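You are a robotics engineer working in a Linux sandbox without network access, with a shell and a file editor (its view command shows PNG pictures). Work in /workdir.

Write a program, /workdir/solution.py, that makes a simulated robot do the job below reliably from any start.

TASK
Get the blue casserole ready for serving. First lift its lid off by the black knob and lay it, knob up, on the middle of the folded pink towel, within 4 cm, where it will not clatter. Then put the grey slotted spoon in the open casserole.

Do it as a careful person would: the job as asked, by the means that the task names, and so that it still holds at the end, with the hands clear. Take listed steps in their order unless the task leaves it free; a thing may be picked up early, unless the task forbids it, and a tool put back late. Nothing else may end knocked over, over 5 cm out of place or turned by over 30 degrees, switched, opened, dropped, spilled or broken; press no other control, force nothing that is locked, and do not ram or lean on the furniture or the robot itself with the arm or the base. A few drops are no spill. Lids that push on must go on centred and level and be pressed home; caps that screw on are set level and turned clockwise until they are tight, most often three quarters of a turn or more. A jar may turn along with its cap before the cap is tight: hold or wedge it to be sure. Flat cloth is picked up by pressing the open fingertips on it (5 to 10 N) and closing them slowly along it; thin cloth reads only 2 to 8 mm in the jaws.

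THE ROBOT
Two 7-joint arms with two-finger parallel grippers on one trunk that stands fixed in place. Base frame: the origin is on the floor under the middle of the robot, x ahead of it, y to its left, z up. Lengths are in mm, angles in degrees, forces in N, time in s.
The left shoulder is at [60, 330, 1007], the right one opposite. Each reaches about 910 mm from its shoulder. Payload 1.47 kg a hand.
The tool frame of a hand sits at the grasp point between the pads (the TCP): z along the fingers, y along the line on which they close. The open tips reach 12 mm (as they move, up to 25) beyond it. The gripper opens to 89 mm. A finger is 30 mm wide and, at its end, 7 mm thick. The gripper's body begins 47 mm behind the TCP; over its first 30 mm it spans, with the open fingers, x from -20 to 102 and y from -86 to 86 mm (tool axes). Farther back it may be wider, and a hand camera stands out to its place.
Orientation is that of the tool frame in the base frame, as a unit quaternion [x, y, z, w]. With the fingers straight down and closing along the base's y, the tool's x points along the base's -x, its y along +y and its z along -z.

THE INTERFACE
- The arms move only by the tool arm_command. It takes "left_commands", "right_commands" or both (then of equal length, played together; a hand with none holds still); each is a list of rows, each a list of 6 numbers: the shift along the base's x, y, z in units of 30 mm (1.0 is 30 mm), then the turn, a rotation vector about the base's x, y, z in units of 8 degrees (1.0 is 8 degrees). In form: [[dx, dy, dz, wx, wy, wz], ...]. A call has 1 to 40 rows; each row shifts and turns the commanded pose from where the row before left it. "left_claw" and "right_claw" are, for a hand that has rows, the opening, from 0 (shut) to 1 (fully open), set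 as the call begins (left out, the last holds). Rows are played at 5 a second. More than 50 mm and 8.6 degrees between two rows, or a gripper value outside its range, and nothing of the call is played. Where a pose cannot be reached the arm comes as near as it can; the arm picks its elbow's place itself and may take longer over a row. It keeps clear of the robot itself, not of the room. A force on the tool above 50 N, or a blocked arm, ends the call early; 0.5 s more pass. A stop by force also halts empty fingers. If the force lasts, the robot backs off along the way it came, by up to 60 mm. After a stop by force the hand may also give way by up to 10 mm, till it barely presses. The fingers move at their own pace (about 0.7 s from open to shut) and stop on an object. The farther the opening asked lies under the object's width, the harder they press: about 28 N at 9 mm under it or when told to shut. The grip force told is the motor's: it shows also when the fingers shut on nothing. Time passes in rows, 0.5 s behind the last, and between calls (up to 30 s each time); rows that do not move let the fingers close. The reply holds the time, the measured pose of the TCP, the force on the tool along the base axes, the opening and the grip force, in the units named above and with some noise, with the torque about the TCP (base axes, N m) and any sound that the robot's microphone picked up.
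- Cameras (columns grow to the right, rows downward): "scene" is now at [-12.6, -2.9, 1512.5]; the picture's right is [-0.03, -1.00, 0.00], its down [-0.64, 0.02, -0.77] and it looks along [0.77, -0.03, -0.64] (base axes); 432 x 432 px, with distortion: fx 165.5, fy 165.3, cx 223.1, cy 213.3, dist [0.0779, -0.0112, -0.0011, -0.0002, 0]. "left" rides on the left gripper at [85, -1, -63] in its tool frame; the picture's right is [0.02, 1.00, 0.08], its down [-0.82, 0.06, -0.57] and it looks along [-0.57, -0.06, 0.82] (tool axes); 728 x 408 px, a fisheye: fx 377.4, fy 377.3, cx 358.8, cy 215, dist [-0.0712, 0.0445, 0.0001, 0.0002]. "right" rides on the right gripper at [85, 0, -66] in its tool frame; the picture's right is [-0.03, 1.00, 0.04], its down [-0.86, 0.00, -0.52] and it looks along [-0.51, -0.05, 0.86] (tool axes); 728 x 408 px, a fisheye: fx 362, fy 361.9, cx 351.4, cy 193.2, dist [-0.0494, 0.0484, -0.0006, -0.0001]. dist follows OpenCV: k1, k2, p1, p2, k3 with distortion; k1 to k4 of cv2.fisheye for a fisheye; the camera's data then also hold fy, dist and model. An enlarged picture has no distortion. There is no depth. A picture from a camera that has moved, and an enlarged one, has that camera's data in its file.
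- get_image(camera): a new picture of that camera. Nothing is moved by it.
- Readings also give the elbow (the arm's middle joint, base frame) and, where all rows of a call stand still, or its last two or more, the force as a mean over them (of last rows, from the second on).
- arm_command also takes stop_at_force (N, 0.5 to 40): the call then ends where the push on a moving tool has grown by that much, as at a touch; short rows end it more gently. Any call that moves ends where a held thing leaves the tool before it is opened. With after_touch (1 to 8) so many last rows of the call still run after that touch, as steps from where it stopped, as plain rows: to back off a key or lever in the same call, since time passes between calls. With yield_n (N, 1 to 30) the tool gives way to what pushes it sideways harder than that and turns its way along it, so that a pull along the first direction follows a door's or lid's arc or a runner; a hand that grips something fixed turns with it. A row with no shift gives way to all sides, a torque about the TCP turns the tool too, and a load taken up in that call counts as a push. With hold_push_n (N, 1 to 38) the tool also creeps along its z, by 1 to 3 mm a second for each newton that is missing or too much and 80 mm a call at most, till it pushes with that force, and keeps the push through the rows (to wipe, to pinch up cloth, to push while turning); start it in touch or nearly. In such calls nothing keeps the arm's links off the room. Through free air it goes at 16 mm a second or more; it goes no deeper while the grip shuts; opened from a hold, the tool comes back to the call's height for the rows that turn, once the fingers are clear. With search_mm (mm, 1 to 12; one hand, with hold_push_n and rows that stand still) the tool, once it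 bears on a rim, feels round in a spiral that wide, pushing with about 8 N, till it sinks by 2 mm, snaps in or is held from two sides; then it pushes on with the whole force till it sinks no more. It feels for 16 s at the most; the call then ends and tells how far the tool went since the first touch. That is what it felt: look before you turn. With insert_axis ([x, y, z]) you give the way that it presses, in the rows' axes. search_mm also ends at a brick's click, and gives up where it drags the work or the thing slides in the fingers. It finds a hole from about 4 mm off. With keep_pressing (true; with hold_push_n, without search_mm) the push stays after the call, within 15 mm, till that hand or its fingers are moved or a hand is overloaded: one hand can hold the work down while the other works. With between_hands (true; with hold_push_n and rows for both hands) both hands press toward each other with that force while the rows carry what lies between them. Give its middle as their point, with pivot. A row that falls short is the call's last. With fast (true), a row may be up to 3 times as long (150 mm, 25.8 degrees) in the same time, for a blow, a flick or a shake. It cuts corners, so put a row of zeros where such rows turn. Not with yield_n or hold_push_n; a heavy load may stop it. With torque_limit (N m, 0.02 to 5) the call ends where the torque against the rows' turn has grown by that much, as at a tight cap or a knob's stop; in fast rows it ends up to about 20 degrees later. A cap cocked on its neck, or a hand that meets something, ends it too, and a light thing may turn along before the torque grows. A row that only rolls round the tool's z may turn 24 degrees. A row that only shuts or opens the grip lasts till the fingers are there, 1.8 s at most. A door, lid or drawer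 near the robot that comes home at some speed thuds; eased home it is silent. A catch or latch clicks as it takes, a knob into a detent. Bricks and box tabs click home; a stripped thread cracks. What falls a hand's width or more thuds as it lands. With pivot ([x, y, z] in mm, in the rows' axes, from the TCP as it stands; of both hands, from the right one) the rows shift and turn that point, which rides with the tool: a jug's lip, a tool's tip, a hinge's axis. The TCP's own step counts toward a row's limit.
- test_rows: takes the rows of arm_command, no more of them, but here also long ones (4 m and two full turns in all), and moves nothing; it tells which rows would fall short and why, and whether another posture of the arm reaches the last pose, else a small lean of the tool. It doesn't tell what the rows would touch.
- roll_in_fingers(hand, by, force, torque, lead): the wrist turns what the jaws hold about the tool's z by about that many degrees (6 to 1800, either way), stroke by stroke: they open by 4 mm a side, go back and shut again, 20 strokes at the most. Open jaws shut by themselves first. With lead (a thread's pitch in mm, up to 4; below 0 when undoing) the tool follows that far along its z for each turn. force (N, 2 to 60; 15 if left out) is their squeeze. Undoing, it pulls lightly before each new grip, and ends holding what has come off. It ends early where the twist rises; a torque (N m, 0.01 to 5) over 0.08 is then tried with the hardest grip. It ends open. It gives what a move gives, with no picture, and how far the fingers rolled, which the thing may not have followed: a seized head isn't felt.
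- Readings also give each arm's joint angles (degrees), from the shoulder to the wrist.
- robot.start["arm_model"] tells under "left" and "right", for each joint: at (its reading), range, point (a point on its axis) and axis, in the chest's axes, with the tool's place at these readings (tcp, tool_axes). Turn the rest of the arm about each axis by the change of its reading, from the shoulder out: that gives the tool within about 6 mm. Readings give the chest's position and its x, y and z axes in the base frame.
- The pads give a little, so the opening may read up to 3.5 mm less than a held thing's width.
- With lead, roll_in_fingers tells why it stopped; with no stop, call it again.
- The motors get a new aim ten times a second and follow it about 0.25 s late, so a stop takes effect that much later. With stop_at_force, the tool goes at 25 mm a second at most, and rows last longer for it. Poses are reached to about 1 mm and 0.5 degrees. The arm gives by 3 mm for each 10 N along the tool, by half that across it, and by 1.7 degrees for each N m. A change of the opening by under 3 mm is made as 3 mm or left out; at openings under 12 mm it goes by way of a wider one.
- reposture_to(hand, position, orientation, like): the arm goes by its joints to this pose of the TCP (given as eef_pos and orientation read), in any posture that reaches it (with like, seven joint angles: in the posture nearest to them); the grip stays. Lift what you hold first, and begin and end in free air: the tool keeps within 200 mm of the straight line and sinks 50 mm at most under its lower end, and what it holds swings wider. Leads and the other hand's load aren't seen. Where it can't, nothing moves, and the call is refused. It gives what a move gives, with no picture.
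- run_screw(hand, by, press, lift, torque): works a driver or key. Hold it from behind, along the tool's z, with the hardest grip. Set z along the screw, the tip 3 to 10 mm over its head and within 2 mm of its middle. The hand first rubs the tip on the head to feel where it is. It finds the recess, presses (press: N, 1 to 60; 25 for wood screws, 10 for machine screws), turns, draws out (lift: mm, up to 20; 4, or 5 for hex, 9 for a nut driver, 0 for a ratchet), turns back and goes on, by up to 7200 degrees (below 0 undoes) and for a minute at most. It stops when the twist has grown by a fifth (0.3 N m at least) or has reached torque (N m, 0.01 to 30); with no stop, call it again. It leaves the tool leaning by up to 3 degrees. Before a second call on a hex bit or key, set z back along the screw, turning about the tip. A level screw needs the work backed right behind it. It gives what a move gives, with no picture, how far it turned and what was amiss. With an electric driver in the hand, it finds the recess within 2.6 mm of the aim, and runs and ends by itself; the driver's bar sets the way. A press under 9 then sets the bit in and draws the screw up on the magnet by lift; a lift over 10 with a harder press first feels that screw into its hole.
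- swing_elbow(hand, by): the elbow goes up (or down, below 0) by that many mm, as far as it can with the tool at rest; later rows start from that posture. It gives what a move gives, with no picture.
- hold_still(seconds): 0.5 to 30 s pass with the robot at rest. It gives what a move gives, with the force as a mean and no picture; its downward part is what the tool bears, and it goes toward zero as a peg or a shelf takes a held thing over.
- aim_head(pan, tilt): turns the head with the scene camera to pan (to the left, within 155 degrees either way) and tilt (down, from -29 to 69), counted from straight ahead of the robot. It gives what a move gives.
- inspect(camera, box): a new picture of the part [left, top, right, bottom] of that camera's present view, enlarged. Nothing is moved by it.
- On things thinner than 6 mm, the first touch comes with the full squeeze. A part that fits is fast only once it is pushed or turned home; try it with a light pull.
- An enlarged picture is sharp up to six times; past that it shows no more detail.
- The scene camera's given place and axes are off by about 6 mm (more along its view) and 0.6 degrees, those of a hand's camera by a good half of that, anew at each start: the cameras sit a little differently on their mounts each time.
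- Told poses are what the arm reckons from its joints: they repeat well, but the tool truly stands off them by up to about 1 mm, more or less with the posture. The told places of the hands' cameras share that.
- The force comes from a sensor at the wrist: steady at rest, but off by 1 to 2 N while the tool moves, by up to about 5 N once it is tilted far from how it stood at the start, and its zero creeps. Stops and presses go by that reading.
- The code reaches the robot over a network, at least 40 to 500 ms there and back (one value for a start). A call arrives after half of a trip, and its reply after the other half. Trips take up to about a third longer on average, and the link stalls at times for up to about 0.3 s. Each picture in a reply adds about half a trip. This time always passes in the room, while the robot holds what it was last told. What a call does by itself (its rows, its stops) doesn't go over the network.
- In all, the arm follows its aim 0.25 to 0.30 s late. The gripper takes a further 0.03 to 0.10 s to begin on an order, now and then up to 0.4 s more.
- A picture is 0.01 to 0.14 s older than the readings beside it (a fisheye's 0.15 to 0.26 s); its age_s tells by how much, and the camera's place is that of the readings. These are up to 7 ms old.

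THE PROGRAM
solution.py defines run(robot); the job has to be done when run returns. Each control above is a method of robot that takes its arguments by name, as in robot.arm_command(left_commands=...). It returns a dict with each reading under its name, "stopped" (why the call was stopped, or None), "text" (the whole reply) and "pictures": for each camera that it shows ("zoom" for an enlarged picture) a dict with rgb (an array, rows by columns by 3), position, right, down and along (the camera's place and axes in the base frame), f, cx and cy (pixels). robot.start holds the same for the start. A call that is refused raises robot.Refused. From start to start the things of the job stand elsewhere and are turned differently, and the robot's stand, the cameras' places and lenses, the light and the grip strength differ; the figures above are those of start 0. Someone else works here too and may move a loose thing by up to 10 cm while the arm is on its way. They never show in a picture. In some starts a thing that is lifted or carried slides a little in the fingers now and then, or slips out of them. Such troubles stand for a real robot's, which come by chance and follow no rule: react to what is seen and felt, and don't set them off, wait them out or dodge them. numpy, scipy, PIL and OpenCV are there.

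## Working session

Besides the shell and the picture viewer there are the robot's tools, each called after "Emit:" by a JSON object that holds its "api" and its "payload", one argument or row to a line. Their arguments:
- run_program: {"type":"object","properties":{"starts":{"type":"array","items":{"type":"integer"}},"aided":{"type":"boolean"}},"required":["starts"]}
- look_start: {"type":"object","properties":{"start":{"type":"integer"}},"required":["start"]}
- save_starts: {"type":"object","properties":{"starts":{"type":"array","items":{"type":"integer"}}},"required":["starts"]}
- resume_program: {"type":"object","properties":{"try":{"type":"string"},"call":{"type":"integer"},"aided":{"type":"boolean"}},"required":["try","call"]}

Start 0 reads:
time_s: 0.0
left_eef_pos: [307.3, 91.0, 1263.6]
left_orientation: [0.0, 1.0, 0.0, 0.0]
left_contact_force: [0.0, 0.0, 0.0]
left_wrist_torque: [0.0, 0.0, 0.0]
left_gripper_width: 88.8
left_grip_force: 0.1
left_joint angles: [39.8, -13.4, 3.2, 80.2, 0.8, 113.1, -136.8]
left_elbow: [45.0, 339.0, 1304.1]
right_eef_pos: [356.0, -162.7, 1214.4]
right_orientation: [0.0, 1.0, 0.0, 0.0]
right_contact_force: [0.0, 0.0, 0.0]
right_wrist_torque: [0.0, 0.0, 0.0]
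right_gripper_width: 88.8
right_grip_force: 0.1
right_joint angles: [65.3, -22.3, -24.5, 94.8, -9.4, 105.5, -140.2]
right_elbow: [52.0, -400.0, 1296.1]
chest position: [-0.1, 0.1, 1007.0]
chest axes: [[1.0, 0.0, 0.0], [0.0, 1.0, 0.0], [0.0, 0.0, 1.0]]
head pan, tilt: [-1.9, 40.0]
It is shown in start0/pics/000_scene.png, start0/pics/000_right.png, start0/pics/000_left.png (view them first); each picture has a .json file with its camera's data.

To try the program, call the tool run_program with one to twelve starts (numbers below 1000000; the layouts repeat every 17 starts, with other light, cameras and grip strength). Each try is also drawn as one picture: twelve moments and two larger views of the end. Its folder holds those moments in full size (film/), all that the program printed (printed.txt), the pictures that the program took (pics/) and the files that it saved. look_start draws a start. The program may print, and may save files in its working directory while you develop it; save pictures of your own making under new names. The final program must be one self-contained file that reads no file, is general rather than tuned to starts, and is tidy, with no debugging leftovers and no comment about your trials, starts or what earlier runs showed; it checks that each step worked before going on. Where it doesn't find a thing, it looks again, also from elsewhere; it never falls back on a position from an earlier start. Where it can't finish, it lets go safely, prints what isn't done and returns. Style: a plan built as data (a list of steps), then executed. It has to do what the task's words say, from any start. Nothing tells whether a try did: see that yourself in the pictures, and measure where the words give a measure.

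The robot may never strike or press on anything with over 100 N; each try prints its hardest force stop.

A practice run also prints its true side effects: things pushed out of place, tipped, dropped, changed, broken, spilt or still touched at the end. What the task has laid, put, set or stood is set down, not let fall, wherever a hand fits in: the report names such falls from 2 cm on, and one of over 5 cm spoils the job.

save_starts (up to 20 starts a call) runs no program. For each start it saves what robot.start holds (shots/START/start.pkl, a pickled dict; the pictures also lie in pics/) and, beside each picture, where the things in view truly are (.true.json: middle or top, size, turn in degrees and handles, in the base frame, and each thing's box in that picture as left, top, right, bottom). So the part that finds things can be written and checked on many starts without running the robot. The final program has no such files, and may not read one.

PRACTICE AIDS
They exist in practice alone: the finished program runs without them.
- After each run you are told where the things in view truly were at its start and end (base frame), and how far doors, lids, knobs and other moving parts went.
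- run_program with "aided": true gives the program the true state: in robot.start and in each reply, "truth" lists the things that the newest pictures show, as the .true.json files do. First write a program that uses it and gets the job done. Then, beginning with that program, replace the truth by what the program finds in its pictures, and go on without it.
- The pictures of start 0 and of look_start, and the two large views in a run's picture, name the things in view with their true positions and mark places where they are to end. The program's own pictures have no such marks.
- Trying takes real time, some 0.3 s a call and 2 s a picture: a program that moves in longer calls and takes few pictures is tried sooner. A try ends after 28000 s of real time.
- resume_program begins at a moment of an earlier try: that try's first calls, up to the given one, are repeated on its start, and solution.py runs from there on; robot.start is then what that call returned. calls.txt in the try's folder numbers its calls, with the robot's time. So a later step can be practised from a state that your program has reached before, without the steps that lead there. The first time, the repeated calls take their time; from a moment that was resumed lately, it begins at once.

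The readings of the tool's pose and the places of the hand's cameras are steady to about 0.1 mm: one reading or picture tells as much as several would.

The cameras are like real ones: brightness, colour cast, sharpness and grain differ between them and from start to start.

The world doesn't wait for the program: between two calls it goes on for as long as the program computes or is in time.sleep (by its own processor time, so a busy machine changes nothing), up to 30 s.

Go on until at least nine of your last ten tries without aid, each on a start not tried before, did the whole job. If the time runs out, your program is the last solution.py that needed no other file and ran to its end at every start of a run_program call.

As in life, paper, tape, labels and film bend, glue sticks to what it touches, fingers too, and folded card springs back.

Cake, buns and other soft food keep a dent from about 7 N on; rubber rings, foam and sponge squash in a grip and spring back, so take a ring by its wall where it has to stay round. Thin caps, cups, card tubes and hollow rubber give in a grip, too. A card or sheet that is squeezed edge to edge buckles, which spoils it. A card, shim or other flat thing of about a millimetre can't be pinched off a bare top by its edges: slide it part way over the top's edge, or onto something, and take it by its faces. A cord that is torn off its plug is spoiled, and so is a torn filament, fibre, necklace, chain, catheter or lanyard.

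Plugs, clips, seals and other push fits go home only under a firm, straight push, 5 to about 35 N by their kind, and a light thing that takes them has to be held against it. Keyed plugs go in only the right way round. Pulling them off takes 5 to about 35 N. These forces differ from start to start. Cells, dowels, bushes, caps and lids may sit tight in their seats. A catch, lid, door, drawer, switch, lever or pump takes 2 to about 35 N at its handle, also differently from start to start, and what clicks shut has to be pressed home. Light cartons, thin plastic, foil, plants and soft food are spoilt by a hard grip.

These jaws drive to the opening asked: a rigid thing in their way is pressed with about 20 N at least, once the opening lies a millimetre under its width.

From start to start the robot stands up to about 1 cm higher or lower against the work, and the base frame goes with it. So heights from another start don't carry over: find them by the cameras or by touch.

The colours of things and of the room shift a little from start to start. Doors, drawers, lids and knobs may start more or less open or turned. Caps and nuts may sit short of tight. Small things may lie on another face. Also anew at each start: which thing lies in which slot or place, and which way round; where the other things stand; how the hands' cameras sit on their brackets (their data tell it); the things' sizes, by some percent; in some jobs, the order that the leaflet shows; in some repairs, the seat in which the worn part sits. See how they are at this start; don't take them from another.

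```bash
cd /workdir; ls -laR . | head -50; cat start0/pics/*.json; nproc; python3 -c "import cv2, scipy, numpy; print(cv2.__version__, scipy.__version__, numpy.__version__)"
```

```text
.:
total 16
drwxr-xr-x  4 agent agent 4096 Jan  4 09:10 .
drwxr-xr-x 22 root  root  4096 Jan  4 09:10 ..
drwxr-xr-x  2 agent agent 4096 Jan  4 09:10 pics
drwxr-xr-x  3 agent agent 4096 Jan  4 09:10 start0

./pics:
total 8
drwxr-xr-x 2 agent agent 4096 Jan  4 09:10 .
drwxr-xr-x 4 agent agent 4096 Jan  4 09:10 ..

./start0:
total 12
drwxr-xr-x 3 agent agent 4096 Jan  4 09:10 .
drwxr-xr-x 4 agent agent 4096 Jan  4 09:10 ..
drwxr-xr-x 2 agent agent 4096 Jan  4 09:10 pics

./start0/pics:
total 1104
drwxr-xr-x 2 agent agent   4096 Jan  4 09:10 .
drwxr-xr-x 3 agent agent   4096 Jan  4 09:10 ..
-rw-r--r-- 1 agent agent    273 Jan  1  1970 000_left.json
-rw-r--r-- 1 agent agent 428002 Jan  1  1970 000_left.png
-rw-r--r-- 1 agent agent    276 Jan  1  1970 000_right.json
-rw-r--r-- 1 agent agent 382503 Jan  1  1970 000_right.png
-rw-r--r-- 1 agent agent    276 Jan  1  1970 000_scene.json
-rw-r--r-- 1 agent agent 291421 Jan  1  1970 000_scene.png
{"position": [222.3, 90.5, 1327.1], "right": [-0.0143, 0.9968, -0.0782], "down": [0.8185, 0.0567, 0.5717], "along": [0.5743, -0.0559, -0.8168], "f": 377.4, "cx": 358.8, "cy": 215.0, "fy": 377.3, "dist": [-0.0712, 0.0445, 0.0001, 0.0002], "model": "fisheye", "age_s": 0.201}{"position": [271.9, -163.0, 1280.7], "right": [0.0286, 0.9986, -0.0444], "down": [0.8567, -0.0016, 0.5159], "along": [0.5151, -0.0528, -0.8555], "f": 362.0, "cx": 351.4, "cy": 193.2, "fy": 361.9, "dist": [-0.0494, 0.0484, -0.0006, -0.0001], "model": "fisheye", "age_s": 0.23}{"position": [-12.6, -2.9, 1512.5], "right": [-0.0329, -0.9995, 0.0], "down": [-0.6426, 0.0212, -0.7659], "along": [0.7655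, -0.0252, -0.6429], "f": 165.5, "cx": 223.1, "cy": 213.3, "fy": 165.3, "dist": [0.0779, -0.0112, -0.0011, -0.0002, 0], "model": "radial", "age_s": 0.025}2
4.12.0 1.16.1 2.3.5
```

View /workdir/start0/pics/000_scene.png

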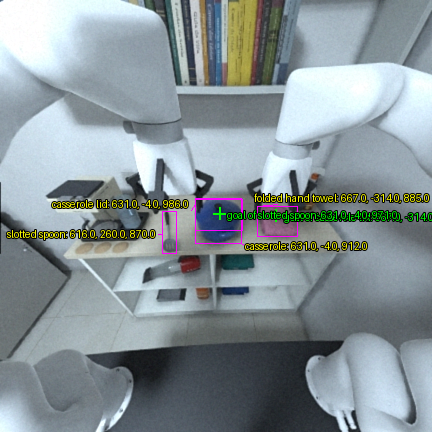

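View /workdir/start0/pics/000_right.png

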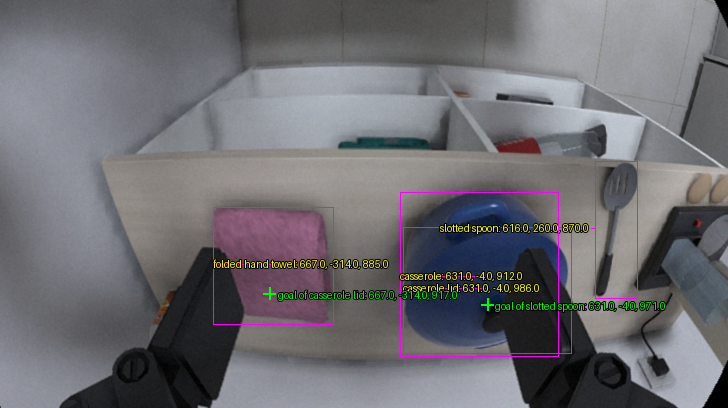

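View /workdir/start0/pics/000_left.png

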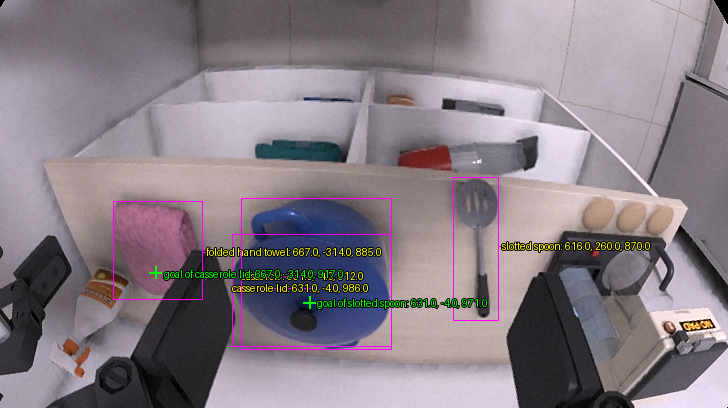

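Emit:
{"api": "save_starts", "payload": {
  "starts": [0,1,2,3,4,5,6,7,8,9,10,11,12,13,14,15,16]
}}

```text
shots/0: start.pkl, pics/000_scene.true.json, pics/000_right.true.json, pics/000_left.true.json
shots/1: start.pkl, pics/000_scene.true.json, pics/000_right.true.json, pics/000_left.true.json
shots/2: start.pkl, pics/000_scene.true.json, pics/000_right.true.json, pics/000_left.true.json
shots/3: start.pkl, pics/000_scene.true.json, pics/000_right.true.json, pics/000_left.true.json
shots/4: start.pkl, pics/000_scene.true.json, pics/000_right.true.json, pics/000_left.true.json
shots/5: start.pkl, pics/000_scene.true.json, pics/000_right.true.json, pics/000_left.true.json
shots/6: start.pkl, pics/000_scene.true.json, pics/000_right.true.json, pics/000_left.true.json
shots/7: start.pkl, pics/000_scene.true.json, pics/000_right.true.json, pics/000_left.true.json
shots/8: start.pkl, pics/000_scene.true.json, pics/000_right.true.json, pics/000_left.true.json
shots/9: start.pkl, pics/000_scene.true.json, pics/000_right.true.json, pics/000_left.true.json
shots/10: start.pkl, pics/000_scene.true.json, pics/000_right.true.json, pics/000_left.true.json
shots/11: start.pkl, pics/000_scene.true.json, pics/000_right.true.json, pics/000_left.true.json
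shots/12: start.pkl, pics/000_scene.true.json, pics/000_right.true.json, pics/000_left.true.json
shots/13: start.pkl, pics/000_scene.true.json, pics/000_right.true.json, pics/000_left.true.json
shots/14: start.pkl, pics/000_scene.true.json, pics/000_right.true.json, pics/000_left.true.json
shots/15: start.pkl, pics/000_scene.true.json, pics/000_right.true.json, pics/000_left.true.json
shots/16: start.pkl, pics/000_scene.true.json, pics/000_right.true.json, pics/000_left.true.json
```

```bash
cd /workdir; ls shots/0 shots/0/pics; cat shots/0/pics/000_scene.true.json; echo; cat shots/0/pics/000_left.true.json; echo; python3 -c "
import pickle
d=pickle.load(open('shots/0/start.pkl','rb'))
for k,v in d.items():
    if k!='pictures': print(k,':',v)
for k,v in d['pictures'].items(): print(k,{a:(b if a!='rgb' else b.shape) for a,b in v.items()})
"
```

```text
shots/0:
pics
start.pkl

shots/0/pics:
000_left.json
000_left.png
000_left.true.json
000_right.json
000_right.png
000_right.true.json
000_scene.json
000_scene.png
000_scene.true.json
{"time_s": 0.0, "things": [{"name": "casserole lid", "centre": [631.0, -4.0, 986.0], "size": [233.0, 233.0, 57.0], "yaw": -163.0, "tilt": 0, "foot_top_z": [958.0, 1015.0], "handles": [[631.0, -4.0, 1009.0]], "box": [195, 199, 242, 230]}, {"name": "folded hand towel", "centre": [667.0, -314.0, 885.0], "size": [238.0, 176.0, 55.0], "yaw": 179.0, "tilt": 0, "foot_top_z": [849.0, 922.0], "box": [257, 206, 297, 236]}, {"name": "slotted spoon", "centre": [616.0, 260.0, 870.0], "size": [308.0, 62.0, 22.0], "yaw": -164.0, "tilt": 0, "foot_top_z": [859.0, 881.0], "handles": [[711.0, 287.0, 867.0]], "box": [162, 211, 176, 253]}, {"name": "casserole", "centre": [631.0, -4.0, 912.0], "size": [292.0, 231.0, 106.0], "yaw": -163.0, "tilt": 0, "foot_top_z":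 [859.0, 964.0], "handles": [[499.0, -45.0, 949.0], [762.0, 37.0, 949.0]], "box": [195, 198, 241, 243]}]}
{"time_s": 0.0, "things": [{"name": "casserole lid", "centre": [631.0, -4.0, 986.0], "size": [233.0, 233.0, 57.0], "yaw": -163.0, "tilt": 0, "foot_top_z": [958.0, 1015.0], "handles": [[631.0, -4.0, 1009.0]], "box": [232, 234, 391, 346]}, {"name": "folded hand towel", "centre": [667.0, -314.0, 885.0], "size": [238.0, 176.0, 55.0], "yaw": 179.0, "tilt": 0, "foot_top_z": [849.0, 922.0], "box": [113, 201, 202, 299]}, {"name": "slotted spoon", "centre": [616.0, 260.0, 870.0], "size": [308.0, 62.0, 22.0], "yaw": -164.0, "tilt": 0, "foot_top_z": [859.0, 881.0], "handles": [[711.0, 287.0, 867.0]], "box": [453, 177, 498, 320]}, {"name": "casserole", "centre": [631.0, -4.0, 912.0], "size": [292.0, 231.0, 106.0], "yaw": -163.0, "tilt": 0, "foot_top_z": [859.0, 964.0], "handles": [[499.0, -45.0, 949.0], [762.0, 37.0, 949.0]], "box": [241, 198, 391, 349]}]}
stopped : None
text : time_s: 0.0
left_eef_pos: [307.3, 91.0, 1263.6]
left_orientation: [0.0, 1.0, 0.0, 0.0]
left_contact_force: [0.0, 0.0, 0.0]
left_wrist_torque: [0.0, 0.0, 0.0]
left_gripper_width: 88.8
left_grip_force: 0.1
left_joint angles: [39.8, -13.4, 3.2, 80.2, 0.8, 113.1, -136.8]
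left_elbow: [45.0, 339.0, 1304.1]
right_eef_pos: [356.0, -162.7, 1214.4]
right_orientation: [0.0, 1.0, 0.0, 0.0]
right_contact_force: [0.0, 0.0, 0.0]
right_wrist_torque: [0.0, 0.0, 0.0]
right_gripper_width: 88.8
right_grip_force: 0.1
right_joint angles: [65.3, -22.3, -24.5, 94.8, -9.4, 105.5, -140.2]
right_elbow: [52.0, -400.0, 1296.1]
chest position: [-0.1, 0.1, 1007.0]
chest axes: [[1.0, 0.0, 0.0], [0.0, 1.0, 0.0], [0.0, 0.0, 1.0]]
head pan, tilt: [-1.9, 40.0]
time_s : 0.0
left_eef_pos : [307.3, 91.0, 1263.6]
left_orientation : [0.0, 1.0, 0.0, 0.0]
left_contact_force : [0.0, 0.0, 0.0]
left_wrist_torque : [0.0, 0.0, 0.0]
left_gripper_width : 88.8
left_grip_force : 0.1
left_joint angles : [39.8, -13.4, 3.2, 80.2, 0.8, 113.1, -136.8]
left_elbow : [45.0, 339.0, 1304.1]
right_eef_pos : [356.0, -162.7, 1214.4]
right_orientation : [0.0, 1.0, 0.0, 0.0]
right_contact_force : [0.0, 0.0, 0.0]
right_wrist_torque : [0.0, 0.0, 0.0]
right_gripper_width : 88.8
right_grip_force : 0.1
right_joint angles : [65.3, -22.3, -24.5, 94.8, -9.4, 105.5, -140.2]
right_elbow : [52.0, -400.0, 1296.1]
chest position : [-0.1, 0.1, 1007.0]
chest axes : [[1.0, 0.0, 0.0], [0.0, 1.0, 0.0], [0.0, 0.0, 1.0]]
head pan, tilt : [-1.9, 40.0]
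arm_model : {'left': {'at': [39.76, -13.42, 3.2, 80.24, 0.81, 113.1, -136.82], 'range': [[-175.0, 175.0], [-116.0, 118.0], [-175.0, 175.0], [-3.0, 181.0], [-175.0, 175.0], [-95.0, 178.0], [-175.0, 175.0]], 'point': [[60.0, 330.0, 0.0], [60.0, 330.0, 0.0], [7.7, 373.5, 285.0], [45.1, 338.6, 297.2], [251.7, 143.1, 503.1], [251.7, 143.1, 503.1], [307.2, 91.1, 406.2]], 'axis': [[0.0, 0.0, -1.0], [0.6396, 0.7687, 0.0], [0.1784, -0.1484, -0.9727], [0.6804, 0.7328, 0.013], [-0.6703, 0.6293, -0.3932], [0.6845, 0.7291, 0.0], [-0.0007, 0.0007, 1.0]], 'slides': [False, False, False, False, False, False, False], 'tcp': [307.3, 91.0, 256.4], 'tool_axes': [[-1.0, 0.0002, -0.0007], [0.0002, 1.0, -0.0007], [0.0007, -0.0007, -1.0]]}, 'right': {'at': [65.3, -22.3, -24.55, 94.78, -9.43, 105.49, -140.17], 'range': [[-175.0, 175.0], [-116.0, 118.0], [-175.0, 175.0], [-3.0, 181.0], [-175.0, 175.0], [-95.0, 178.0], [-175.0, 175.0]], 'point': [[60.0, -330.0, 0.0], [60.0, -330.0, 0.0], [13.5, -431.0, 271.1], [51.8, -400.0, 289.2], [297.7, -211.2, 454.3], [297.7, -211.2, 454.3], [356.0, -162.6, 357.3]], 'axis': [[0.0, 0.0, 1.0], [-0.9085, 0.4179, 0.0], [-0.1586, -0.3447, 0.9252], [-0.6657, 0.7293, 0.1576], [0.7398, 0.6176, 0.2668], [-0.6408, 0.7677, -0.0004], [0.0, -0.0004, -1.0]], 'slides': [False, False, False, False, False, False, False], 'tcp': [356.0, -162.7, 207.5], 'tool_axes': [[-1.0, -0.0004, 0.0], [-0.0004, 1.0, -0.0004], [0.0, -0.0004, -1.0]]}}
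scene {'position': array([ -12.6,   -2.9, 1512.5]), 'right': array([-0.0329, -0.9995,  0.    ]), 'down': array([-0.6426,  0.0212, -0.7659]), 'along': array([ 0.7655, -0.0252, -0.6429]), 'f': 165.5, 'cx': 223.1, 'cy': 213.3, 'fy': 165.3, 'dist': array([ 0.0779, -0.0112, -0.0011, -0.0002,  0.    ]), 'model': 'radial', 'age_s': 0.025, 'rgb': (432, 432, 3)}
right {'position': array([ 271.9, -163. , 1280.7]), 'right': array([ 0.0286,  0.9986, -0.0444]), 'down': array([ 0.8567, -0.0016,  0.5159]), 'along': array([ 0.5151, -0.0528, -0.8555]), 'f': 362.0, 'cx': 351.4, 'cy': 193.2, 'fy': 361.9, 'dist': array([-0.0494,  0.0484, -0.0006, -0.0001]), 'model': 'fisheye', 'age_s': 0.23, 'rgb': (408, 728, 3)}
left {'position': array([ 222.3,   90.5, 1327.1]), 'right': array([-0.0143,  0.9968, -0.0782]), 'down': array([0.8185, 0.0567, 0.5717]), 'along': array([ 0.5743, -0.0559, -0.8168]), 'f': 377.4, 'cx': 358.8, 'cy': 215.0, 'fy': 377.3, 'dist': array([-0.0712,  0.0445,  0.0001,  0.0002]), 'model': 'fisheye', 'age_s': 0.201, 'rgb': (408, 728, 3)}
```

```bash
cd /workdir; python3 -c "
import pickle,json
for s in range(17):
    d=pickle.load(open(f'shots/{s}/start.pkl','rb'))
    print(s,d['left_eef_pos'],d['right_eef_pos'],d['left_orientation'],d['right_orientation'],d.get('head pan, tilt'))
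    t=json.load(open(f'shots/{s}/pics/000_scene.true.json'))
    print('   ',t)
"
```

```text
0 [307.3, 91.0, 1263.6] [356.0, -162.7, 1214.4] [0.0, 1.0, 0.0, 0.0] [0.0, 1.0, 0.0, 0.0] [-1.9, 40.0]
    {'time_s': 0.0, 'things': [{'name': 'casserole lid', 'centre': [631.0, -4.0, 986.0], 'size': [233.0, 233.0, 57.0], 'yaw': -163.0, 'tilt': 0, 'foot_top_z': [958.0, 1015.0], 'handles': [[631.0, -4.0, 1009.0]], 'box': [195, 199, 242, 230]}, {'name': 'folded hand towel', 'centre': [667.0, -314.0, 885.0], 'size': [238.0, 176.0, 55.0], 'yaw': 179.0, 'tilt': 0, 'foot_top_z': [849.0, 922.0], 'box': [257, 206, 297, 236]}, {'name': 'slotted spoon', 'centre': [616.0, 260.0, 870.0], 'size': [308.0, 62.0, 22.0], 'yaw': -164.0, 'tilt': 0, 'foot_top_z': [859.0, 881.0], 'handles': [[711.0, 287.0, 867.0]], 'box': [162, 211, 176, 253]}, {'name': 'casserole', 'centre': [631.0, -4.0, 912.0], 'size': [292.0, 231.0, 106.0], 'yaw': -163.0, 'tilt': 0, 'foot_top_z': [859.0, 964.0], 'handles': [[499.0, -45.0, 949.0], [762.0, 37.0, 949.0]], 'box': [195, 198, 241, 243]}]}
1 [299.9, 112.9, 1283.8] [302.0, -106.3, 1274.6] [0.0, 1.0, 0.0, 0.0] [0.0, 1.0, 0.0, 0.0] [-1.2, 41.8]
    {'time_s': 0.0, 'things': [{'name': 'casserole lid', 'centre': [627.0, 28.0, 988.0], 'size': [245.0, 245.0, 60.0], 'yaw': -8.0, 'tilt': 0, 'foot_top_z': [958.0, 1018.0], 'handles': [[627.0, 28.0, 1012.0]], 'box': [179, 178, 243, 220]}, {'name': 'folded hand towel', 'centre': [661.0, -276.0, 880.0], 'size': [238.0, 176.0, 55.0], 'yaw': -177.0, 'tilt': 0, 'foot_top_z': [844.0, 917.0], 'box': [261, 189, 313, 230]}, {'name': 'slotted spoon', 'centre': [575.0, 244.0, 865.0], 'size': [324.0, 66.0, 23.0], 'yaw': 18.0, 'tilt': 0, 'foot_top_z': [853.0, 877.0], 'handles': [[476.0, 211.0, 862.0]], 'box': [147, 197, 167, 261]}, {'name': 'casserole',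 'centre': [627.0, 28.0, 909.0], 'size': [308.0, 243.0, 111.0], 'yaw': -8.0, 'tilt': 0, 'foot_top_z': [853.0, 965.0], 'handles': [[771.0, 9.0, 949.0], [483.0, 48.0, 949.0]], 'box': [181, 176, 243, 237]}]}
2 [363.0, 148.0, 1223.9] [299.2, -114.7, 1270.4] [-0.001, 1.0, 0.0, 0.0] [-0.001, 1.0, 0.001, -0.001] [4.7, 48.6]
    {'time_s': 0.0, 'things': [{'name': 'casserole lid', 'centre': [784.0, 65.0, 995.0], 'size': [240.0, 240.0, 59.0], 'yaw': 92.0, 'tilt': 0, 'foot_top_z': [965.0, 1024.0], 'handles': [[784.0, 65.0, 1018.0]], 'box': [196, 148, 243, 174]}, {'name': 'folded hand towel', 'centre': [659.0, -240.0, 889.0], 'size': [238.0, 176.0, 55.0], 'yaw': 90.0, 'tilt': 0, 'foot_top_z': [853.0, 926.0], 'box': [254, 178, 307, 208]}, {'name': 'slotted spoon', 'centre': [589.0, 282.0, 874.0], 'size': [318.0, 64.0, 23.0], 'yaw': 172.0, 'tilt': 0, 'foot_top_z': [863.0, 885.0], 'handles': [[690.0, 267.0, 871.0]], 'box': [153, 178, 185, 222]}, {'name': 'casserole', 'centre': [784.0, 65.0, 917.0], 'size': [302.0, 238.0, 109.0], 'yaw': 92.0, 'tilt': 0, 'foot_top_z': [863.0, 972.0], 'handles': [[778.0, 208.0, 956.0], [789.0, -77.0, 956.0]], 'box': [196, 158, 249, 190]}, {'name': 'pad coffee maker lid latch', 'centre': [496.0, 556.0, 1110.0], 'handles': [[493.0, 557.0, 1106.0]], 'moves': 'slides', 'axis': [0.06, -1.0, 0.0], 'now': 0.0, 'shut_open': [0.0, 20.0], 'box': [71, 160, 82, 169]}]}
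3 [363.8, 144.8, 1220.9] [357.4, -159.8, 1240.0] [0.0, 1.0, 0.0, 0.0] [0.0, 1.0, 0.0, 0.0] [0.0, 47.0]
    {'time_s': 0.0, 'things': [{'name': 'casserole lid', 'centre': [634.0, 54.0, 992.0], 'size': [246.0, 246.0, 60.0], 'yaw': 101.0, 'tilt': 0, 'foot_top_z': [961.0, 1022.0], 'handles': [[634.0, 54.0, 1016.0]], 'box': [170, 173, 227, 211]}, {'name': 'folded hand towel', 'centre': [652.0, -279.0, 883.0], 'size': [238.0, 176.0, 55.0], 'yaw': -95.0, 'tilt': 0, 'foot_top_z': [847.0, 920.0], 'box': [244, 187, 299, 219]}, {'name': 'slotted spoon', 'centre': [741.0, 281.0, 868.0], 'size': [326.0, 66.0, 23.0], 'yaw': -19.0, 'tilt': 0, 'foot_top_z': [856.0, 880.0], 'handles': [[643.0, 315.0, 865.0]], 'box': [136, 175, 167, 216]}, {'name': 'casserole', 'centre': [634.0, 54.0, 912.0], 'size': [309.0, 244.0, 112.0], 'yaw': 101.0, 'tilt': 0, 'foot_top_z': [856.0, 968.0], 'handles': [[606.0, 197.0, 952.0], [662.0, -89.0, 952.0]], 'box': [163, 184, 234, 227]}]}
4 [365.0, 141.0, 1237.6] [354.8, -166.5, 1254.7] [0.001, 1.0, 0.0, 0.0] [-0.001, 1.0, 0.0, 0.001] [-1.1, 44.2]
    {'time_s': 0.0, 'things': [{'name': 'casserole lid', 'centre': [710.0, 21.0, 1002.0], 'size': [245.0, 245.0, 60.0], 'yaw': 2.0, 'tilt': 0, 'foot_top_z': [972.0, 1032.0], 'handles': [[710.0, 21.0, 1026.0]], 'box': [178, 166, 230, 198]}, {'name': 'folded hand towel', 'centre': [637.0, -240.0, 894.0], 'size': [238.0, 176.0, 55.0], 'yaw': 177.0, 'tilt': 0, 'foot_top_z': [858.0, 931.0], 'box': [240, 189, 281, 226]}, {'name': 'slotted spoon', 'centre': [608.0, 215.0, 879.0], 'size': [324.0, 66.0, 23.0], 'yaw': 2.0, 'tilt': 0, 'foot_top_z': [867.0, 891.0], 'handles': [[504.0, 211.0, 876.0]], 'box': [156, 189, 173, 242]}, {'name': 'casserole', 'centre': [710.0, 21.0, 923.0], 'size': [308.0, 243.0, 111.0], 'yaw': 2.0, 'tilt':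 0, 'foot_top_z': [867.0, 979.0], 'handles': [[855.0, 26.0, 963.0], [565.0, 16.0, 963.0]], 'box': [179, 166, 230, 214]}, {'name': 'pad coffee maker lid latch', 'centre': [484.0, 547.0, 1115.0], 'handles': [[482.0, 547.0, 1110.0]], 'moves': 'slides', 'axis': [0.07, -1.0, 0.0], 'now': 0.0, 'shut_open': [0.0, 20.0], 'box': [34, 183, 47, 193]}, {'name': 'pad coffee maker brew button', 'centre': [490.0, 544.0, 1085.0], 'handles': [[487.0, 543.0, 1085.0]], 'moves': 'slides', 'axis': [1.0, 0.07, 0.0], 'now': -0.0, 'shut_open': [0.0, 3.0], 'box': [44, 192, 52, 197]}]}
5 [384.5, 76.4, 1208.9] [321.5, -222.9, 1189.5] [0.001, 1.0, 0.0, 0.001] [-0.001, 1.0, 0.0, -0.001] [-6.7, 36.4]
    {'time_s': 0.0, 'things': [{'name': 'casserole lid', 'centre': [792.0, -127.0, 994.0], 'size': [248.0, 248.0, 61.0], 'yaw': -4.0, 'tilt': 0, 'foot_top_z': [963.0, 1024.0], 'handles': [[792.0, -127.0, 1018.0]], 'box': [189, 188, 244, 220]}, {'name': 'folded hand towel', 'centre': [622.0, -373.0, 884.0], 'size': [238.0, 176.0, 55.0], 'yaw': -4.0, 'tilt': 0, 'foot_top_z': [848.0, 921.0], 'box': [254, 220, 307, 264]}, {'name': 'slotted spoon', 'centre': [739.0, 185.0, 869.0], 'size': [328.0, 67.0, 23.0], 'yaw': 152.0, 'tilt': 0, 'foot_top_z': [857.0, 881.0], 'handles': [[832.0, 137.0, 866.0]], 'box': [119, 212, 168, 259]}, {'name': 'casserole', 'centre': [792.0, -127.0, 914.0], 'size': [312.0, 246.0, 113.0], 'yaw': -4.0, 'tilt': 0, 'foot_top_z': [857.0, 970.0], 'handles': [[938.0, -138.0, 954.0], [645.0, -116.0, 954.0]], 'box': [189, 188, 243, 238]}]}
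6 [374.1, 114.6, 1224.1] [347.6, -180.5, 1238.8] [-0.001, 1.0, 0.001, -0.001] [-0.001, 1.0, -0.001, 0.0] [-2.7, 49.3]
    {'time_s': 0.0, 'things': [{'name': 'casserole lid', 'centre': [762.0, -32.0, 999.0], 'size': [245.0, 245.0, 60.0], 'yaw': 0.0, 'tilt': 0, 'foot_top_z': [969.0, 1029.0], 'handles': [[762.0, -32.0, 1023.0]], 'box': [193, 156, 239, 183]}, {'name': 'folded hand towel', 'centre': [723.0, -294.0, 891.0], 'size': [238.0, 176.0, 55.0], 'yaw': -12.0, 'tilt': 0, 'foot_top_z': [855.0, 928.0], 'box': [247, 170, 279, 202]}, {'name': 'slotted spoon', 'centre': [759.0, 212.0, 876.0], 'size': [324.0, 66.0, 23.0], 'yaw': 6.0, 'tilt': 0, 'foot_top_z': [864.0, 888.0], 'handles': [[656.0, 201.0, 873.0]], 'box': [168, 168, 180, 207]}, {'name': 'casserole', 'centre': [762.0, -32.0, 920.0], 'size': [308.0, 243.0, 111.0], 'yaw': 0.0, 'tilt': 0, 'foot_top_z': [864.0, 976.0], 'handles': [[907.0, -33.0, 960.0], [617.0, -31.0, 960.0]], 'box': [193, 155, 239, 198]}]}
7 [358.1, 158.8, 1197.0] [347.0, -180.9, 1260.4] [-0.001, 1.0, 0.0, 0.0] [-0.001, 1.0, 0.001, 0.001] [-0.1, 30.6]
    {'time_s': 0.0, 'things': [{'name': 'casserole lid', 'centre': [721.0, -53.0, 991.0], 'size': [227.0, 227.0, 56.0], 'yaw': -164.0, 'tilt': 0, 'foot_top_z': [963.0, 1019.0], 'handles': [[721.0, -53.0, 1013.0]], 'box': [192, 222, 238, 251]}, {'name': 'folded hand towel', 'centre': [640.0, -361.0, 893.0], 'size': [238.0, 176.0, 55.0], 'yaw': 175.0, 'tilt': 0, 'foot_top_z': [857.0, 930.0], 'box': [260, 242, 307, 282]}, {'name': 'slotted spoon', 'centre': [652.0, 264.0, 877.0], 'size': [300.0, 61.0, 21.0], 'yaw': 154.0, 'tilt': 0, 'foot_top_z': [866.0, 888.0], 'handles': [[738.0, 223.0, 874.0]], 'box': [124, 241, 170, 283]}, {'name': 'casserole', 'centre': [721.0, -53.0, 918.0], 'size': [285.0, 225.0, 103.0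], 'yaw': -164.0, 'tilt': 0, 'foot_top_z': [866.0, 969.0], 'handles': [[593.0, -90.0, 955.0], [850.0, -15.0, 955.0]], 'box': [193, 221, 238, 266]}, {'name': 'pad coffee maker lid latch', 'centre': [594.0, 478.0, 1114.0], 'handles': [[592.0, 479.0, 1109.0]], 'moves': 'slides', 'axis': [-0.09, -1.0, 0.0], 'now': 0.0, 'shut_open': [0.0, 20.0], 'box': [77, 221, 86, 230]}, {'name': 'pad coffee maker brew button', 'centre': [600.0, 474.0, 1084.0], 'handles': [[597.0, 474.0, 1084.0]], 'moves': 'slides', 'axis': [1.0, -0.09, 0.0], 'now': -0.0, 'shut_open': [0.0, 3.0], 'box': [83, 229, 89, 234]}]}
8 [302.4, 105.8, 1277.9] [350.9, -174.1, 1260.4] [-0.001, 1.0, 0.0, 0.0] [-0.001, 1.0, 0.0, 0.0] [2.0, 43.7]
    {'time_s': 0.0, 'things': [{'name': 'casserole lid', 'centre': [769.0, 4.0, 996.0], 'size': [245.0, 245.0, 60.0], 'yaw': 160.0, 'tilt': 0, 'foot_top_z': [966.0, 1026.0], 'handles': [[769.0, 4.0, 1020.0]], 'box': [191, 167, 243, 199]}, {'name': 'folded hand towel', 'centre': [690.0, -313.0, 889.0], 'size': [238.0, 176.0, 55.0], 'yaw': 177.0, 'tilt': 0, 'foot_top_z': [852.0, 925.0], 'box': [264, 193, 312, 234]}, {'name': 'slotted spoon', 'centre': [703.0, 335.0, 873.0], 'size': [324.0, 66.0, 23.0], 'yaw': -172.0, 'tilt': 0, 'foot_top_z': [862.0, 885.0], 'handles': [[806.0, 350.0, 870.0]], 'box': [129, 186, 148, 232]}, {'name': 'casserole', 'centre': [769.0, 4.0, 918.0], 'size': [308.0, 243.0, 111.0], 'yaw': 160.0, 'tilt': 0, 'foot_top_z': [862.0, 973.0], 'handles': [[634.0, 54.0, 957.0], [905.0, -47.0, 957.0]], 'box': [188, 167, 242, 217]}]}
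9 [354.4, 166.5, 1231.5] [369.9, -126.4, 1218.2] [-0.001, 1.0, 0.0, 0.0] [-0.001, 1.0, 0.0, 0.0] [-1.8, 41.1]
    {'time_s': 0.0, 'things': [{'name': 'casserole lid', 'centre': [734.0, 6.0, 984.0], 'size': [242.0, 242.0, 59.0], 'yaw': 170.0, 'tilt': 0, 'foot_top_z': [955.0, 1014.0], 'handles': [[734.0, 6.0, 1008.0]], 'box': [185, 173, 241, 208]}, {'name': 'folded hand towel', 'centre': [665.0, -336.0, 878.0], 'size': [238.0, 176.0, 55.0], 'yaw': -82.0, 'tilt': 0, 'foot_top_z': [842.0, 915.0], 'box': [260, 195, 325, 232]}, {'name': 'slotted spoon', 'centre': [602.0, 325.0, 863.0], 'size': [320.0, 65.0, 23.0], 'yaw': -22.0, 'tilt': 0, 'foot_top_z': [852.0, 875.0], 'handles': [[507.0, 364.0, 860.0]], 'box': [104, 204, 159, 263]}, {'name': 'casserole', 'centre': [734.0, 6.0, 907.0], 'size': [304.0, 240.0, 110.0], 'yaw': 170.0, 'tilt': 0, 'foot_top_z': [852.0, 962.0], 'handles': [[593.0, 31.0, 946.0], [875.0, -18.0, 946.0]], 'box': [185, 172, 241, 224]}, {'name': 'pad coffee maker lid latch', 'centre': [524.0, 542.0, 1099.0], 'handles': [[521.0, 543.0, 1095.0]], 'moves': 'slides', 'axis': [0.05, -1.0, 0.0], 'now': 0.0, 'shut_open': [0.0, 20.0], 'box': [25, 191, 39, 202]}, {'name': 'pad coffee maker brew button', 'centre': [530.0, 539.0, 1070.0], 'handles': [[527.0, 539.0, 1070.0]], 'moves': 'slides', 'axis': [1.0, 0.05, 0.0], 'now': -0.0, 'shut_open': [0.0, 3.0], 'box': [36, 200, 45, 206]}]}
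10 [302.5, 106.0, 1265.0] [360.3, -153.5, 1221.5] [0.0, 1.0, 0.0, 0.0] [0.0, 1.0, 0.0, 0.0] [3.1, 47.9]
    {'time_s': 0.0, 'things': [{'name': 'casserole lid', 'centre': [613.0, 32.0, 998.0], 'size': [245.0, 245.0, 60.0], 'yaw': -11.0, 'tilt': 0, 'foot_top_z': [968.0, 1028.0], 'handles': [[613.0, 32.0, 1022.0]], 'box': [195, 174, 250, 211]}, {'name': 'folded hand towel', 'centre': [672.0, -277.0, 890.0], 'size': [238.0, 176.0, 55.0], 'yaw': -178.0, 'tilt': 0, 'foot_top_z': [853.0, 926.0], 'box': [267, 184, 309, 219]}, {'name': 'slotted spoon', 'centre': [675.0, 240.0, 875.0], 'size': [324.0, 66.0, 23.0], 'yaw': -163.0, 'tilt': 0, 'foot_top_z': [863.0, 886.0], 'handles': [[775.0, 271.0, 872.0]], 'box': [179, 178, 193, 219]}, {'name': 'casserole', 'centre': [613.0, 32.0, 919.0], 'size': [308.0, 243.0, 111.0], 'yaw': -11.0, 'tilt': 0, 'foot_top_z': [863.0, 975.0], 'handles': [[756.0, 5.0, 959.0], [471.0, 59.0, 959.0]], 'box': [196, 173, 250, 226]}]}
11 [314.9, 232.2, 1258.1] [301.0, -110.1, 1256.1] [0.0, 1.0, 0.002, 0.002] [0.0, 1.0, 0.0, 0.0] [0.6, 47.1]
    {'time_s': 0.0, 'things': [{'name': 'casserole lid', 'centre': [714.0, 147.0, 985.0], 'size': [245.0, 245.0, 60.0], 'yaw': 6.0, 'tilt': 0, 'foot_top_z': [955.0, 1015.0], 'handles': [[714.0, 147.0, 1009.0]], 'box': [149, 145, 217, 187]}, {'name': 'folded hand towel', 'centre': [710.0, -210.0, 877.0], 'size': [238.0, 176.0, 55.0], 'yaw': -175.0, 'tilt': 0, 'foot_top_z': [841.0, 914.0], 'box': [252, 167, 306, 209]}, {'name': 'slotted spoon', 'centre': [718.0, 336.0, 862.0], 'size': [324.0, 66.0, 23.0], 'yaw': -5.0, 'tilt': 0, 'foot_top_z': [850.0, 874.0], 'handles': [[615.0, 344.0, 859.0]], 'box': [122, 158, 153, 216]}, {'name': 'casserole', 'centre': [714.0, 147.0, 906.0], 'size': [308.0, 243.0, 111.0], 'yaw': 6.0, 'tilt':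 0, 'foot_top_z': [850.0, 962.0], 'handles': [[858.0, 162.0, 946.0], [570.0, 133.0, 946.0]], 'box': [151, 144, 217, 207]}]}
12 [340.8, 193.0, 1201.2] [373.4, -117.3, 1230.4] [0.0, 1.0, 0.0, 0.0] [0.0, 1.0, 0.0, 0.0] [-9.2, 47.6]
    {'time_s': 0.0, 'things': [{'name': 'casserole lid', 'centre': [715.0, 75.0, 984.0], 'size': [229.0, 229.0, 56.0], 'yaw': -2.0, 'tilt': 0, 'foot_top_z': [956.0, 1012.0], 'handles': [[715.0, 75.0, 1006.0]], 'box': [150, 170, 200, 201]}, {'name': 'folded hand towel', 'centre': [722.0, -239.0, 885.0], 'size': [238.0, 176.0, 55.0], 'yaw': 18.0, 'tilt': 0, 'foot_top_z': [848.0, 921.0], 'box': [216, 174, 264, 212]}, {'name': 'slotted spoon', 'centre': [755.0, 248.0, 869.0], 'size': [303.0, 61.0, 22.0], 'yaw': 5.0, 'tilt': 0, 'foot_top_z': [858.0, 880.0], 'handles': [[659.0, 239.0, 866.0]], 'box': [138, 179, 150, 221]}, {'name': 'casserole', 'centre': [715.0, 75.0, 910.0], 'size': [288.0, 227.0, 104.0], 'yaw': -2.0, 'tilt': 0, 'foot_top_z': [858.0, 962.0], 'handles': [[851.0, 71.0, 947.0], [580.0, 80.0, 947.0]], 'box': [151, 169, 201, 216]}]}
13 [364.4, 141.9, 1210.7] [303.6, -102.4, 1285.7] [0.0, 1.0, 0.0, -0.001] [0.0, 1.0, 0.0, 0.0] [1.6, 33.9]
    {'time_s': 0.0, 'things': [{'name': 'casserole lid', 'centre': [746.0, -1.0, 996.0], 'size': [237.0, 237.0, 58.0], 'yaw': -159.0, 'tilt': 0, 'foot_top_z': [967.0, 1025.0], 'handles': [[746.0, -1.0, 1019.0]], 'box': [206, 206, 249, 233]}, {'name': 'folded hand towel', 'centre': [674.0, -298.0, 892.0], 'size': [238.0, 176.0, 55.0], 'yaw': 179.0, 'tilt': 0, 'foot_top_z': [856.0, 929.0], 'box': [267, 226, 309, 262]}, {'name': 'slotted spoon', 'centre': [653.0, 323.0, 877.0], 'size': [314.0, 64.0, 22.0], 'yaw': -20.0, 'tilt': 0, 'foot_top_z': [865.0, 888.0], 'handles': [[558.0, 358.0, 874.0]], 'box': [143,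 224, 185, 266]}, {'name': 'casserole', 'centre': [746.0, -1.0, 919.0], 'size': [298.0, 235.0, 108.0], 'yaw': -159.0, 'tilt': 0, 'foot_top_z': [865.0, 973.0], 'handles': [[616.0, -52.0, 958.0], [877.0, 50.0, 958.0]], 'box': [207, 205, 250, 247]}]}
14 [368.0, 434.0, 1218.5] [318.2, 39.9, 1169.0] [0.0, 1.0, 0.0, 0.0] [0.0, 1.0, 0.0, 0.0] [40.2, 43.2]
    {'time_s': 0.0, 'things': [{'name': 'casserole lid', 'centre': [547.0, 482.0, 1001.0], 'size': [245.0, 245.0, 60.0], 'yaw': -44.0, 'tilt': 0, 'foot_top_z': [971.0, 1031.0], 'handles': [[547.0, 482.0, 1025.0]], 'box': [199, 169, 256, 204]}, {'name': 'folded hand towel', 'centre': [686.0, 238.0, 893.0], 'size': [238.0, 176.0, 55.0], 'yaw': -136.0, 'tilt': 0, 'foot_top_z': [857.0, 930.0], 'box': [267, 192, 320, 231]}, {'name': 'slotted spoon', 'centre': [268.0, 646.0, 878.0], 'size': [324.0, 66.0, 23.0], 'yaw': 72.0, 'tilt': 0, 'foot_top_z': [867.0, 890.0], 'handles': [[237.0, 547.0, 875.0]], 'box': [139, 196, 155, 207]}, {'name': 'casserole', 'centre': [547.0, 482.0, 922.0], 'size': [308.0, 243.0, 111.0], 'yaw': -44.0, 'tilt': 0, 'foot_top_z': [867.0, 978.0], 'handles': [[651.0, 382.0, 962.0], [443.0, 583.0, 962.0]], 'box': [191, 181, 263, 222]}, {'name': 'donated book', 'centre': [497.0, 659.0, 1551.0], 'size': [15.0, 129.0, 189.0], 'yaw': -46.0, 'tilt': 0, 'foot_top_z': [1457.0, 1646.0], 'box': [164, -41, 177, 15]}, {'name': 'donated book', 'centre': [554.0, 612.0, 1559.0], 'size': [26.0, 139.0, 205.0], 'yaw': -46.0, 'tilt': 0, 'foot_top_z': [1457.0, 1662.0], 'box': [194, -42, 207, 15]}, {'name': 'donated book', 'centre': [597.0, 564.0, 1557.0], 'size': [19.0, 136.0, 200.0], 'yaw': -46.0, 'tilt': 0, 'foot_top_z': [1457.0, 1657.0], 'box': [222, -42, 233, 36]}, {'name': 'donated book', 'centre': [570.0, 597.0, 1561.0], 'size':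 [15.0, 142.0, 209.0], 'yaw': -46.0, 'tilt': 0, 'foot_top_z': [1457.0, 1666.0], 'box': [206, -42, 214, 15]}, {'name': 'donated book', 'centre': [516.0, 647.0, 1562.0], 'size': [26.0, 144.0, 211.0], 'yaw': -46.0, 'tilt': 0, 'foot_top_z': [1457.0, 1668.0], 'box': [171, -41, 188, 15]}, {'name': 'donated book', 'centre': [537.0, 632.0, 1565.0], 'size': [22.0, 147.0, 216.0], 'yaw': -46.0, 'tilt': 0, 'foot_top_z': [1457.0, 1673.0], 'box': [184, -41, 197, 15]}, {'name': 'donated book', 'centre': [622.0, 528.0, 1557.0], 'size': [28.0, 137.0, 201.0], 'yaw': -46.0, 'tilt': 0, 'foot_top_z': [1457.0, 1658.0], 'box': [236, -42, 254, 36]}, {'name': 'donated book', 'centre': [483.0, 679.0, 1565.0], 'size': [31.0, 147.0, 217.0], 'yaw': -46.0, 'tilt': 0, 'foot_top_z': [1457.0, 1673.0], 'box': [149, -41, 170, 16]}, {'name': 'donated book', 'centre': [639.0, 512.0, 1558.0], 'size': [16.0, 138.0, 203.0], 'yaw': -46.0, 'tilt': 0, 'foot_top_z': [1457.0, 1660.0], 'box': [247, -42, 263, 36]}, {'name': 'donated book', 'centre': [613.0, 552.0, 1568.0], 'size': [17.0, 151.0, 223.0], 'yaw': -46.0, 'tilt': 0, 'foot_top_z': [1457.0, 1679.0], 'box': [230, -42, 241, 36]}, {'name': 'donated book', 'centre': [589.0, 587.0, 1571.0], 'size': [23.0, 155.0, 229.0], 'yaw': -46.0, 'tilt': 0, 'foot_top_z': [1457.0, 1685.0], 'box': [213, -42, 224, 23]}, {'name': 'donated book', 'centre': [654.0, 489.0, 1554.0], 'size': [34.0, 132.0, 195.0], 'yaw': -46.0, 'tilt': 0, 'foot_top_z': [1457.0, 1651.0], 'box': [254, -42, 277, 36]}]}
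15 [295.1, 125.0, 1274.8] [306.4, -94.0, 1268.7] [0.0, 1.0, 0.0, 0.0] [-0.001, 1.0, 0.0, 0.001] [-1.8, 48.9]
    {'time_s': 0.0, 'things': [{'name': 'casserole lid', 'centre': [723.0, 59.0, 1003.0], 'size': [245.0, 245.0, 60.0], 'yaw': 164.0, 'tilt': 0, 'foot_top_z': [973.0, 1033.0], 'handles': [[723.0, 59.0, 1027.0]], 'box': [174, 157, 224, 190]}, {'name': 'folded hand towel', 'centre': [729.0, -239.0, 895.0], 'size': [238.0, 176.0, 55.0], 'yaw': -174.0, 'tilt': 0, 'foot_top_z': [859.0, 932.0], 'box': [239, 170, 282, 204]}, {'name': 'slotted spoon', 'centre': [664.0, 301.0, 880.0], 'size': [324.0, 66.0, 23.0], 'yaw': 19.0, 'tilt': 0, 'foot_top_z': [869.0, 892.0], 'handles': [[566.0, 267.0, 877.0]], 'box': [137, 176, 156, 225]}, {'name': 'casserole', 'centre': [723.0, 59.0, 924.0], 'size': [308.0, 243.0, 111.0], 'yaw': 164.0, 'tilt': 0, 'foot_top_z': [869.0, 980.0], 'handles': [[583.0, 98.0, 964.0], [862.0, 20.0, 964.0]], 'box': [173, 156, 224, 206]}]}
16 [314.1, 339.6, 1276.0] [315.5, 54.8, 1167.8] [-0.001, 1.0, 0.001, 0.001] [0.0, 1.0, 0.0, 0.0] [37.7, 44.2]
    {'time_s': 0.0, 'things': [{'name': 'casserole lid', 'centre': [551.0, 586.0, 1000.0], 'size': [245.0, 245.0, 60.0], 'yaw': -132.0, 'tilt': 0, 'foot_top_z': [970.0, 1030.0], 'handles': [[551.0, 586.0, 1024.0]], 'box': [184, 176, 233, 206]}, {'name': 'folded hand towel', 'centre': [696.0, 319.0, 892.0], 'size': [238.0, 176.0, 55.0], 'yaw': -133.0, 'tilt': 0, 'foot_top_z': [856.0, 929.0], 'box': [247, 196, 291, 229]}, {'name': 'slotted spoon', 'centre': [420.0, 714.0, 877.0], 'size': [324.0, 66.0, 23.0], 'yaw': -128.0, 'tilt': 0, 'foot_top_z': [866.0, 889.0], 'handles': [[484.0, 796.0, 874.0]], 'box': [169, 192, 183, 230]}, {'name': 'casserole', 'centre': [551.0, 586.0, 921.0], 'size': [308.0, 243.0, 111.0], 'yaw':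 -132.0, 'tilt': 0, 'foot_top_z': [866.0, 977.0], 'handles': [[454.0, 479.0, 961.0], [649.0, 694.0, 961.0]], 'box': [184, 176, 233, 221]}]}
```

```bash
cd /workdir; mkdir -p dev; cat > dev/mont.py <<'E'
import sys,cv2,numpy as np
def mont(files,cols,out,scale=1.0):
    ims=[cv2.imread(f) if isinstance(f,str) else f for f in files]
    ims=[cv2.resize(i,None,fx=scale,fy=scale,interpolation=cv2.INTER_AREA if scale<1 else cv2.INTER_CUBIC) for i in ims]
    h=max(i.shape[0] for i in ims);w=max(i.shape[1] for i in ims)
    rows=(len(ims)+cols-1)//cols
    M=np.zeros((rows*h,cols*w,3),np.uint8)
    for k,i in enumerate(ims):
        M[k//cols*h:k//cols*h+i.shape[0],k%cols*w:k%cols*w+i.shape[1]]=i
    cv2.imwrite(out,M)
if __name__=='__main__':
    mont(sys.argv[4:],int(sys.argv[2]),sys.argv[1],float(sys.argv[3]))
E
python3 dev/mont.py dev/m1.png 4 1 $(for s in 1 2 3 4 5 6 7 8; do echo shots/$s/pics/000_scene.png; done)
python3 dev/mont.py dev/m2.png 4 1 $(for s in 9 10 11 12 13 14 15 16; do echo shots/$s/pics/000_scene.png; done)
python3 dev/mont.py dev/m3.png 3 0.8 $(for s in 0 1 2 3 4 5 6 7 8; do echo shots/$s/pics/000_left.png; done)
python3 dev/mont.py dev/m4.png 3 0.8 $(for s in 9 10 11 12 13 14 15 16; do echo shots/$s/pics/000_left.png; done)

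```

```text
(no output)
```

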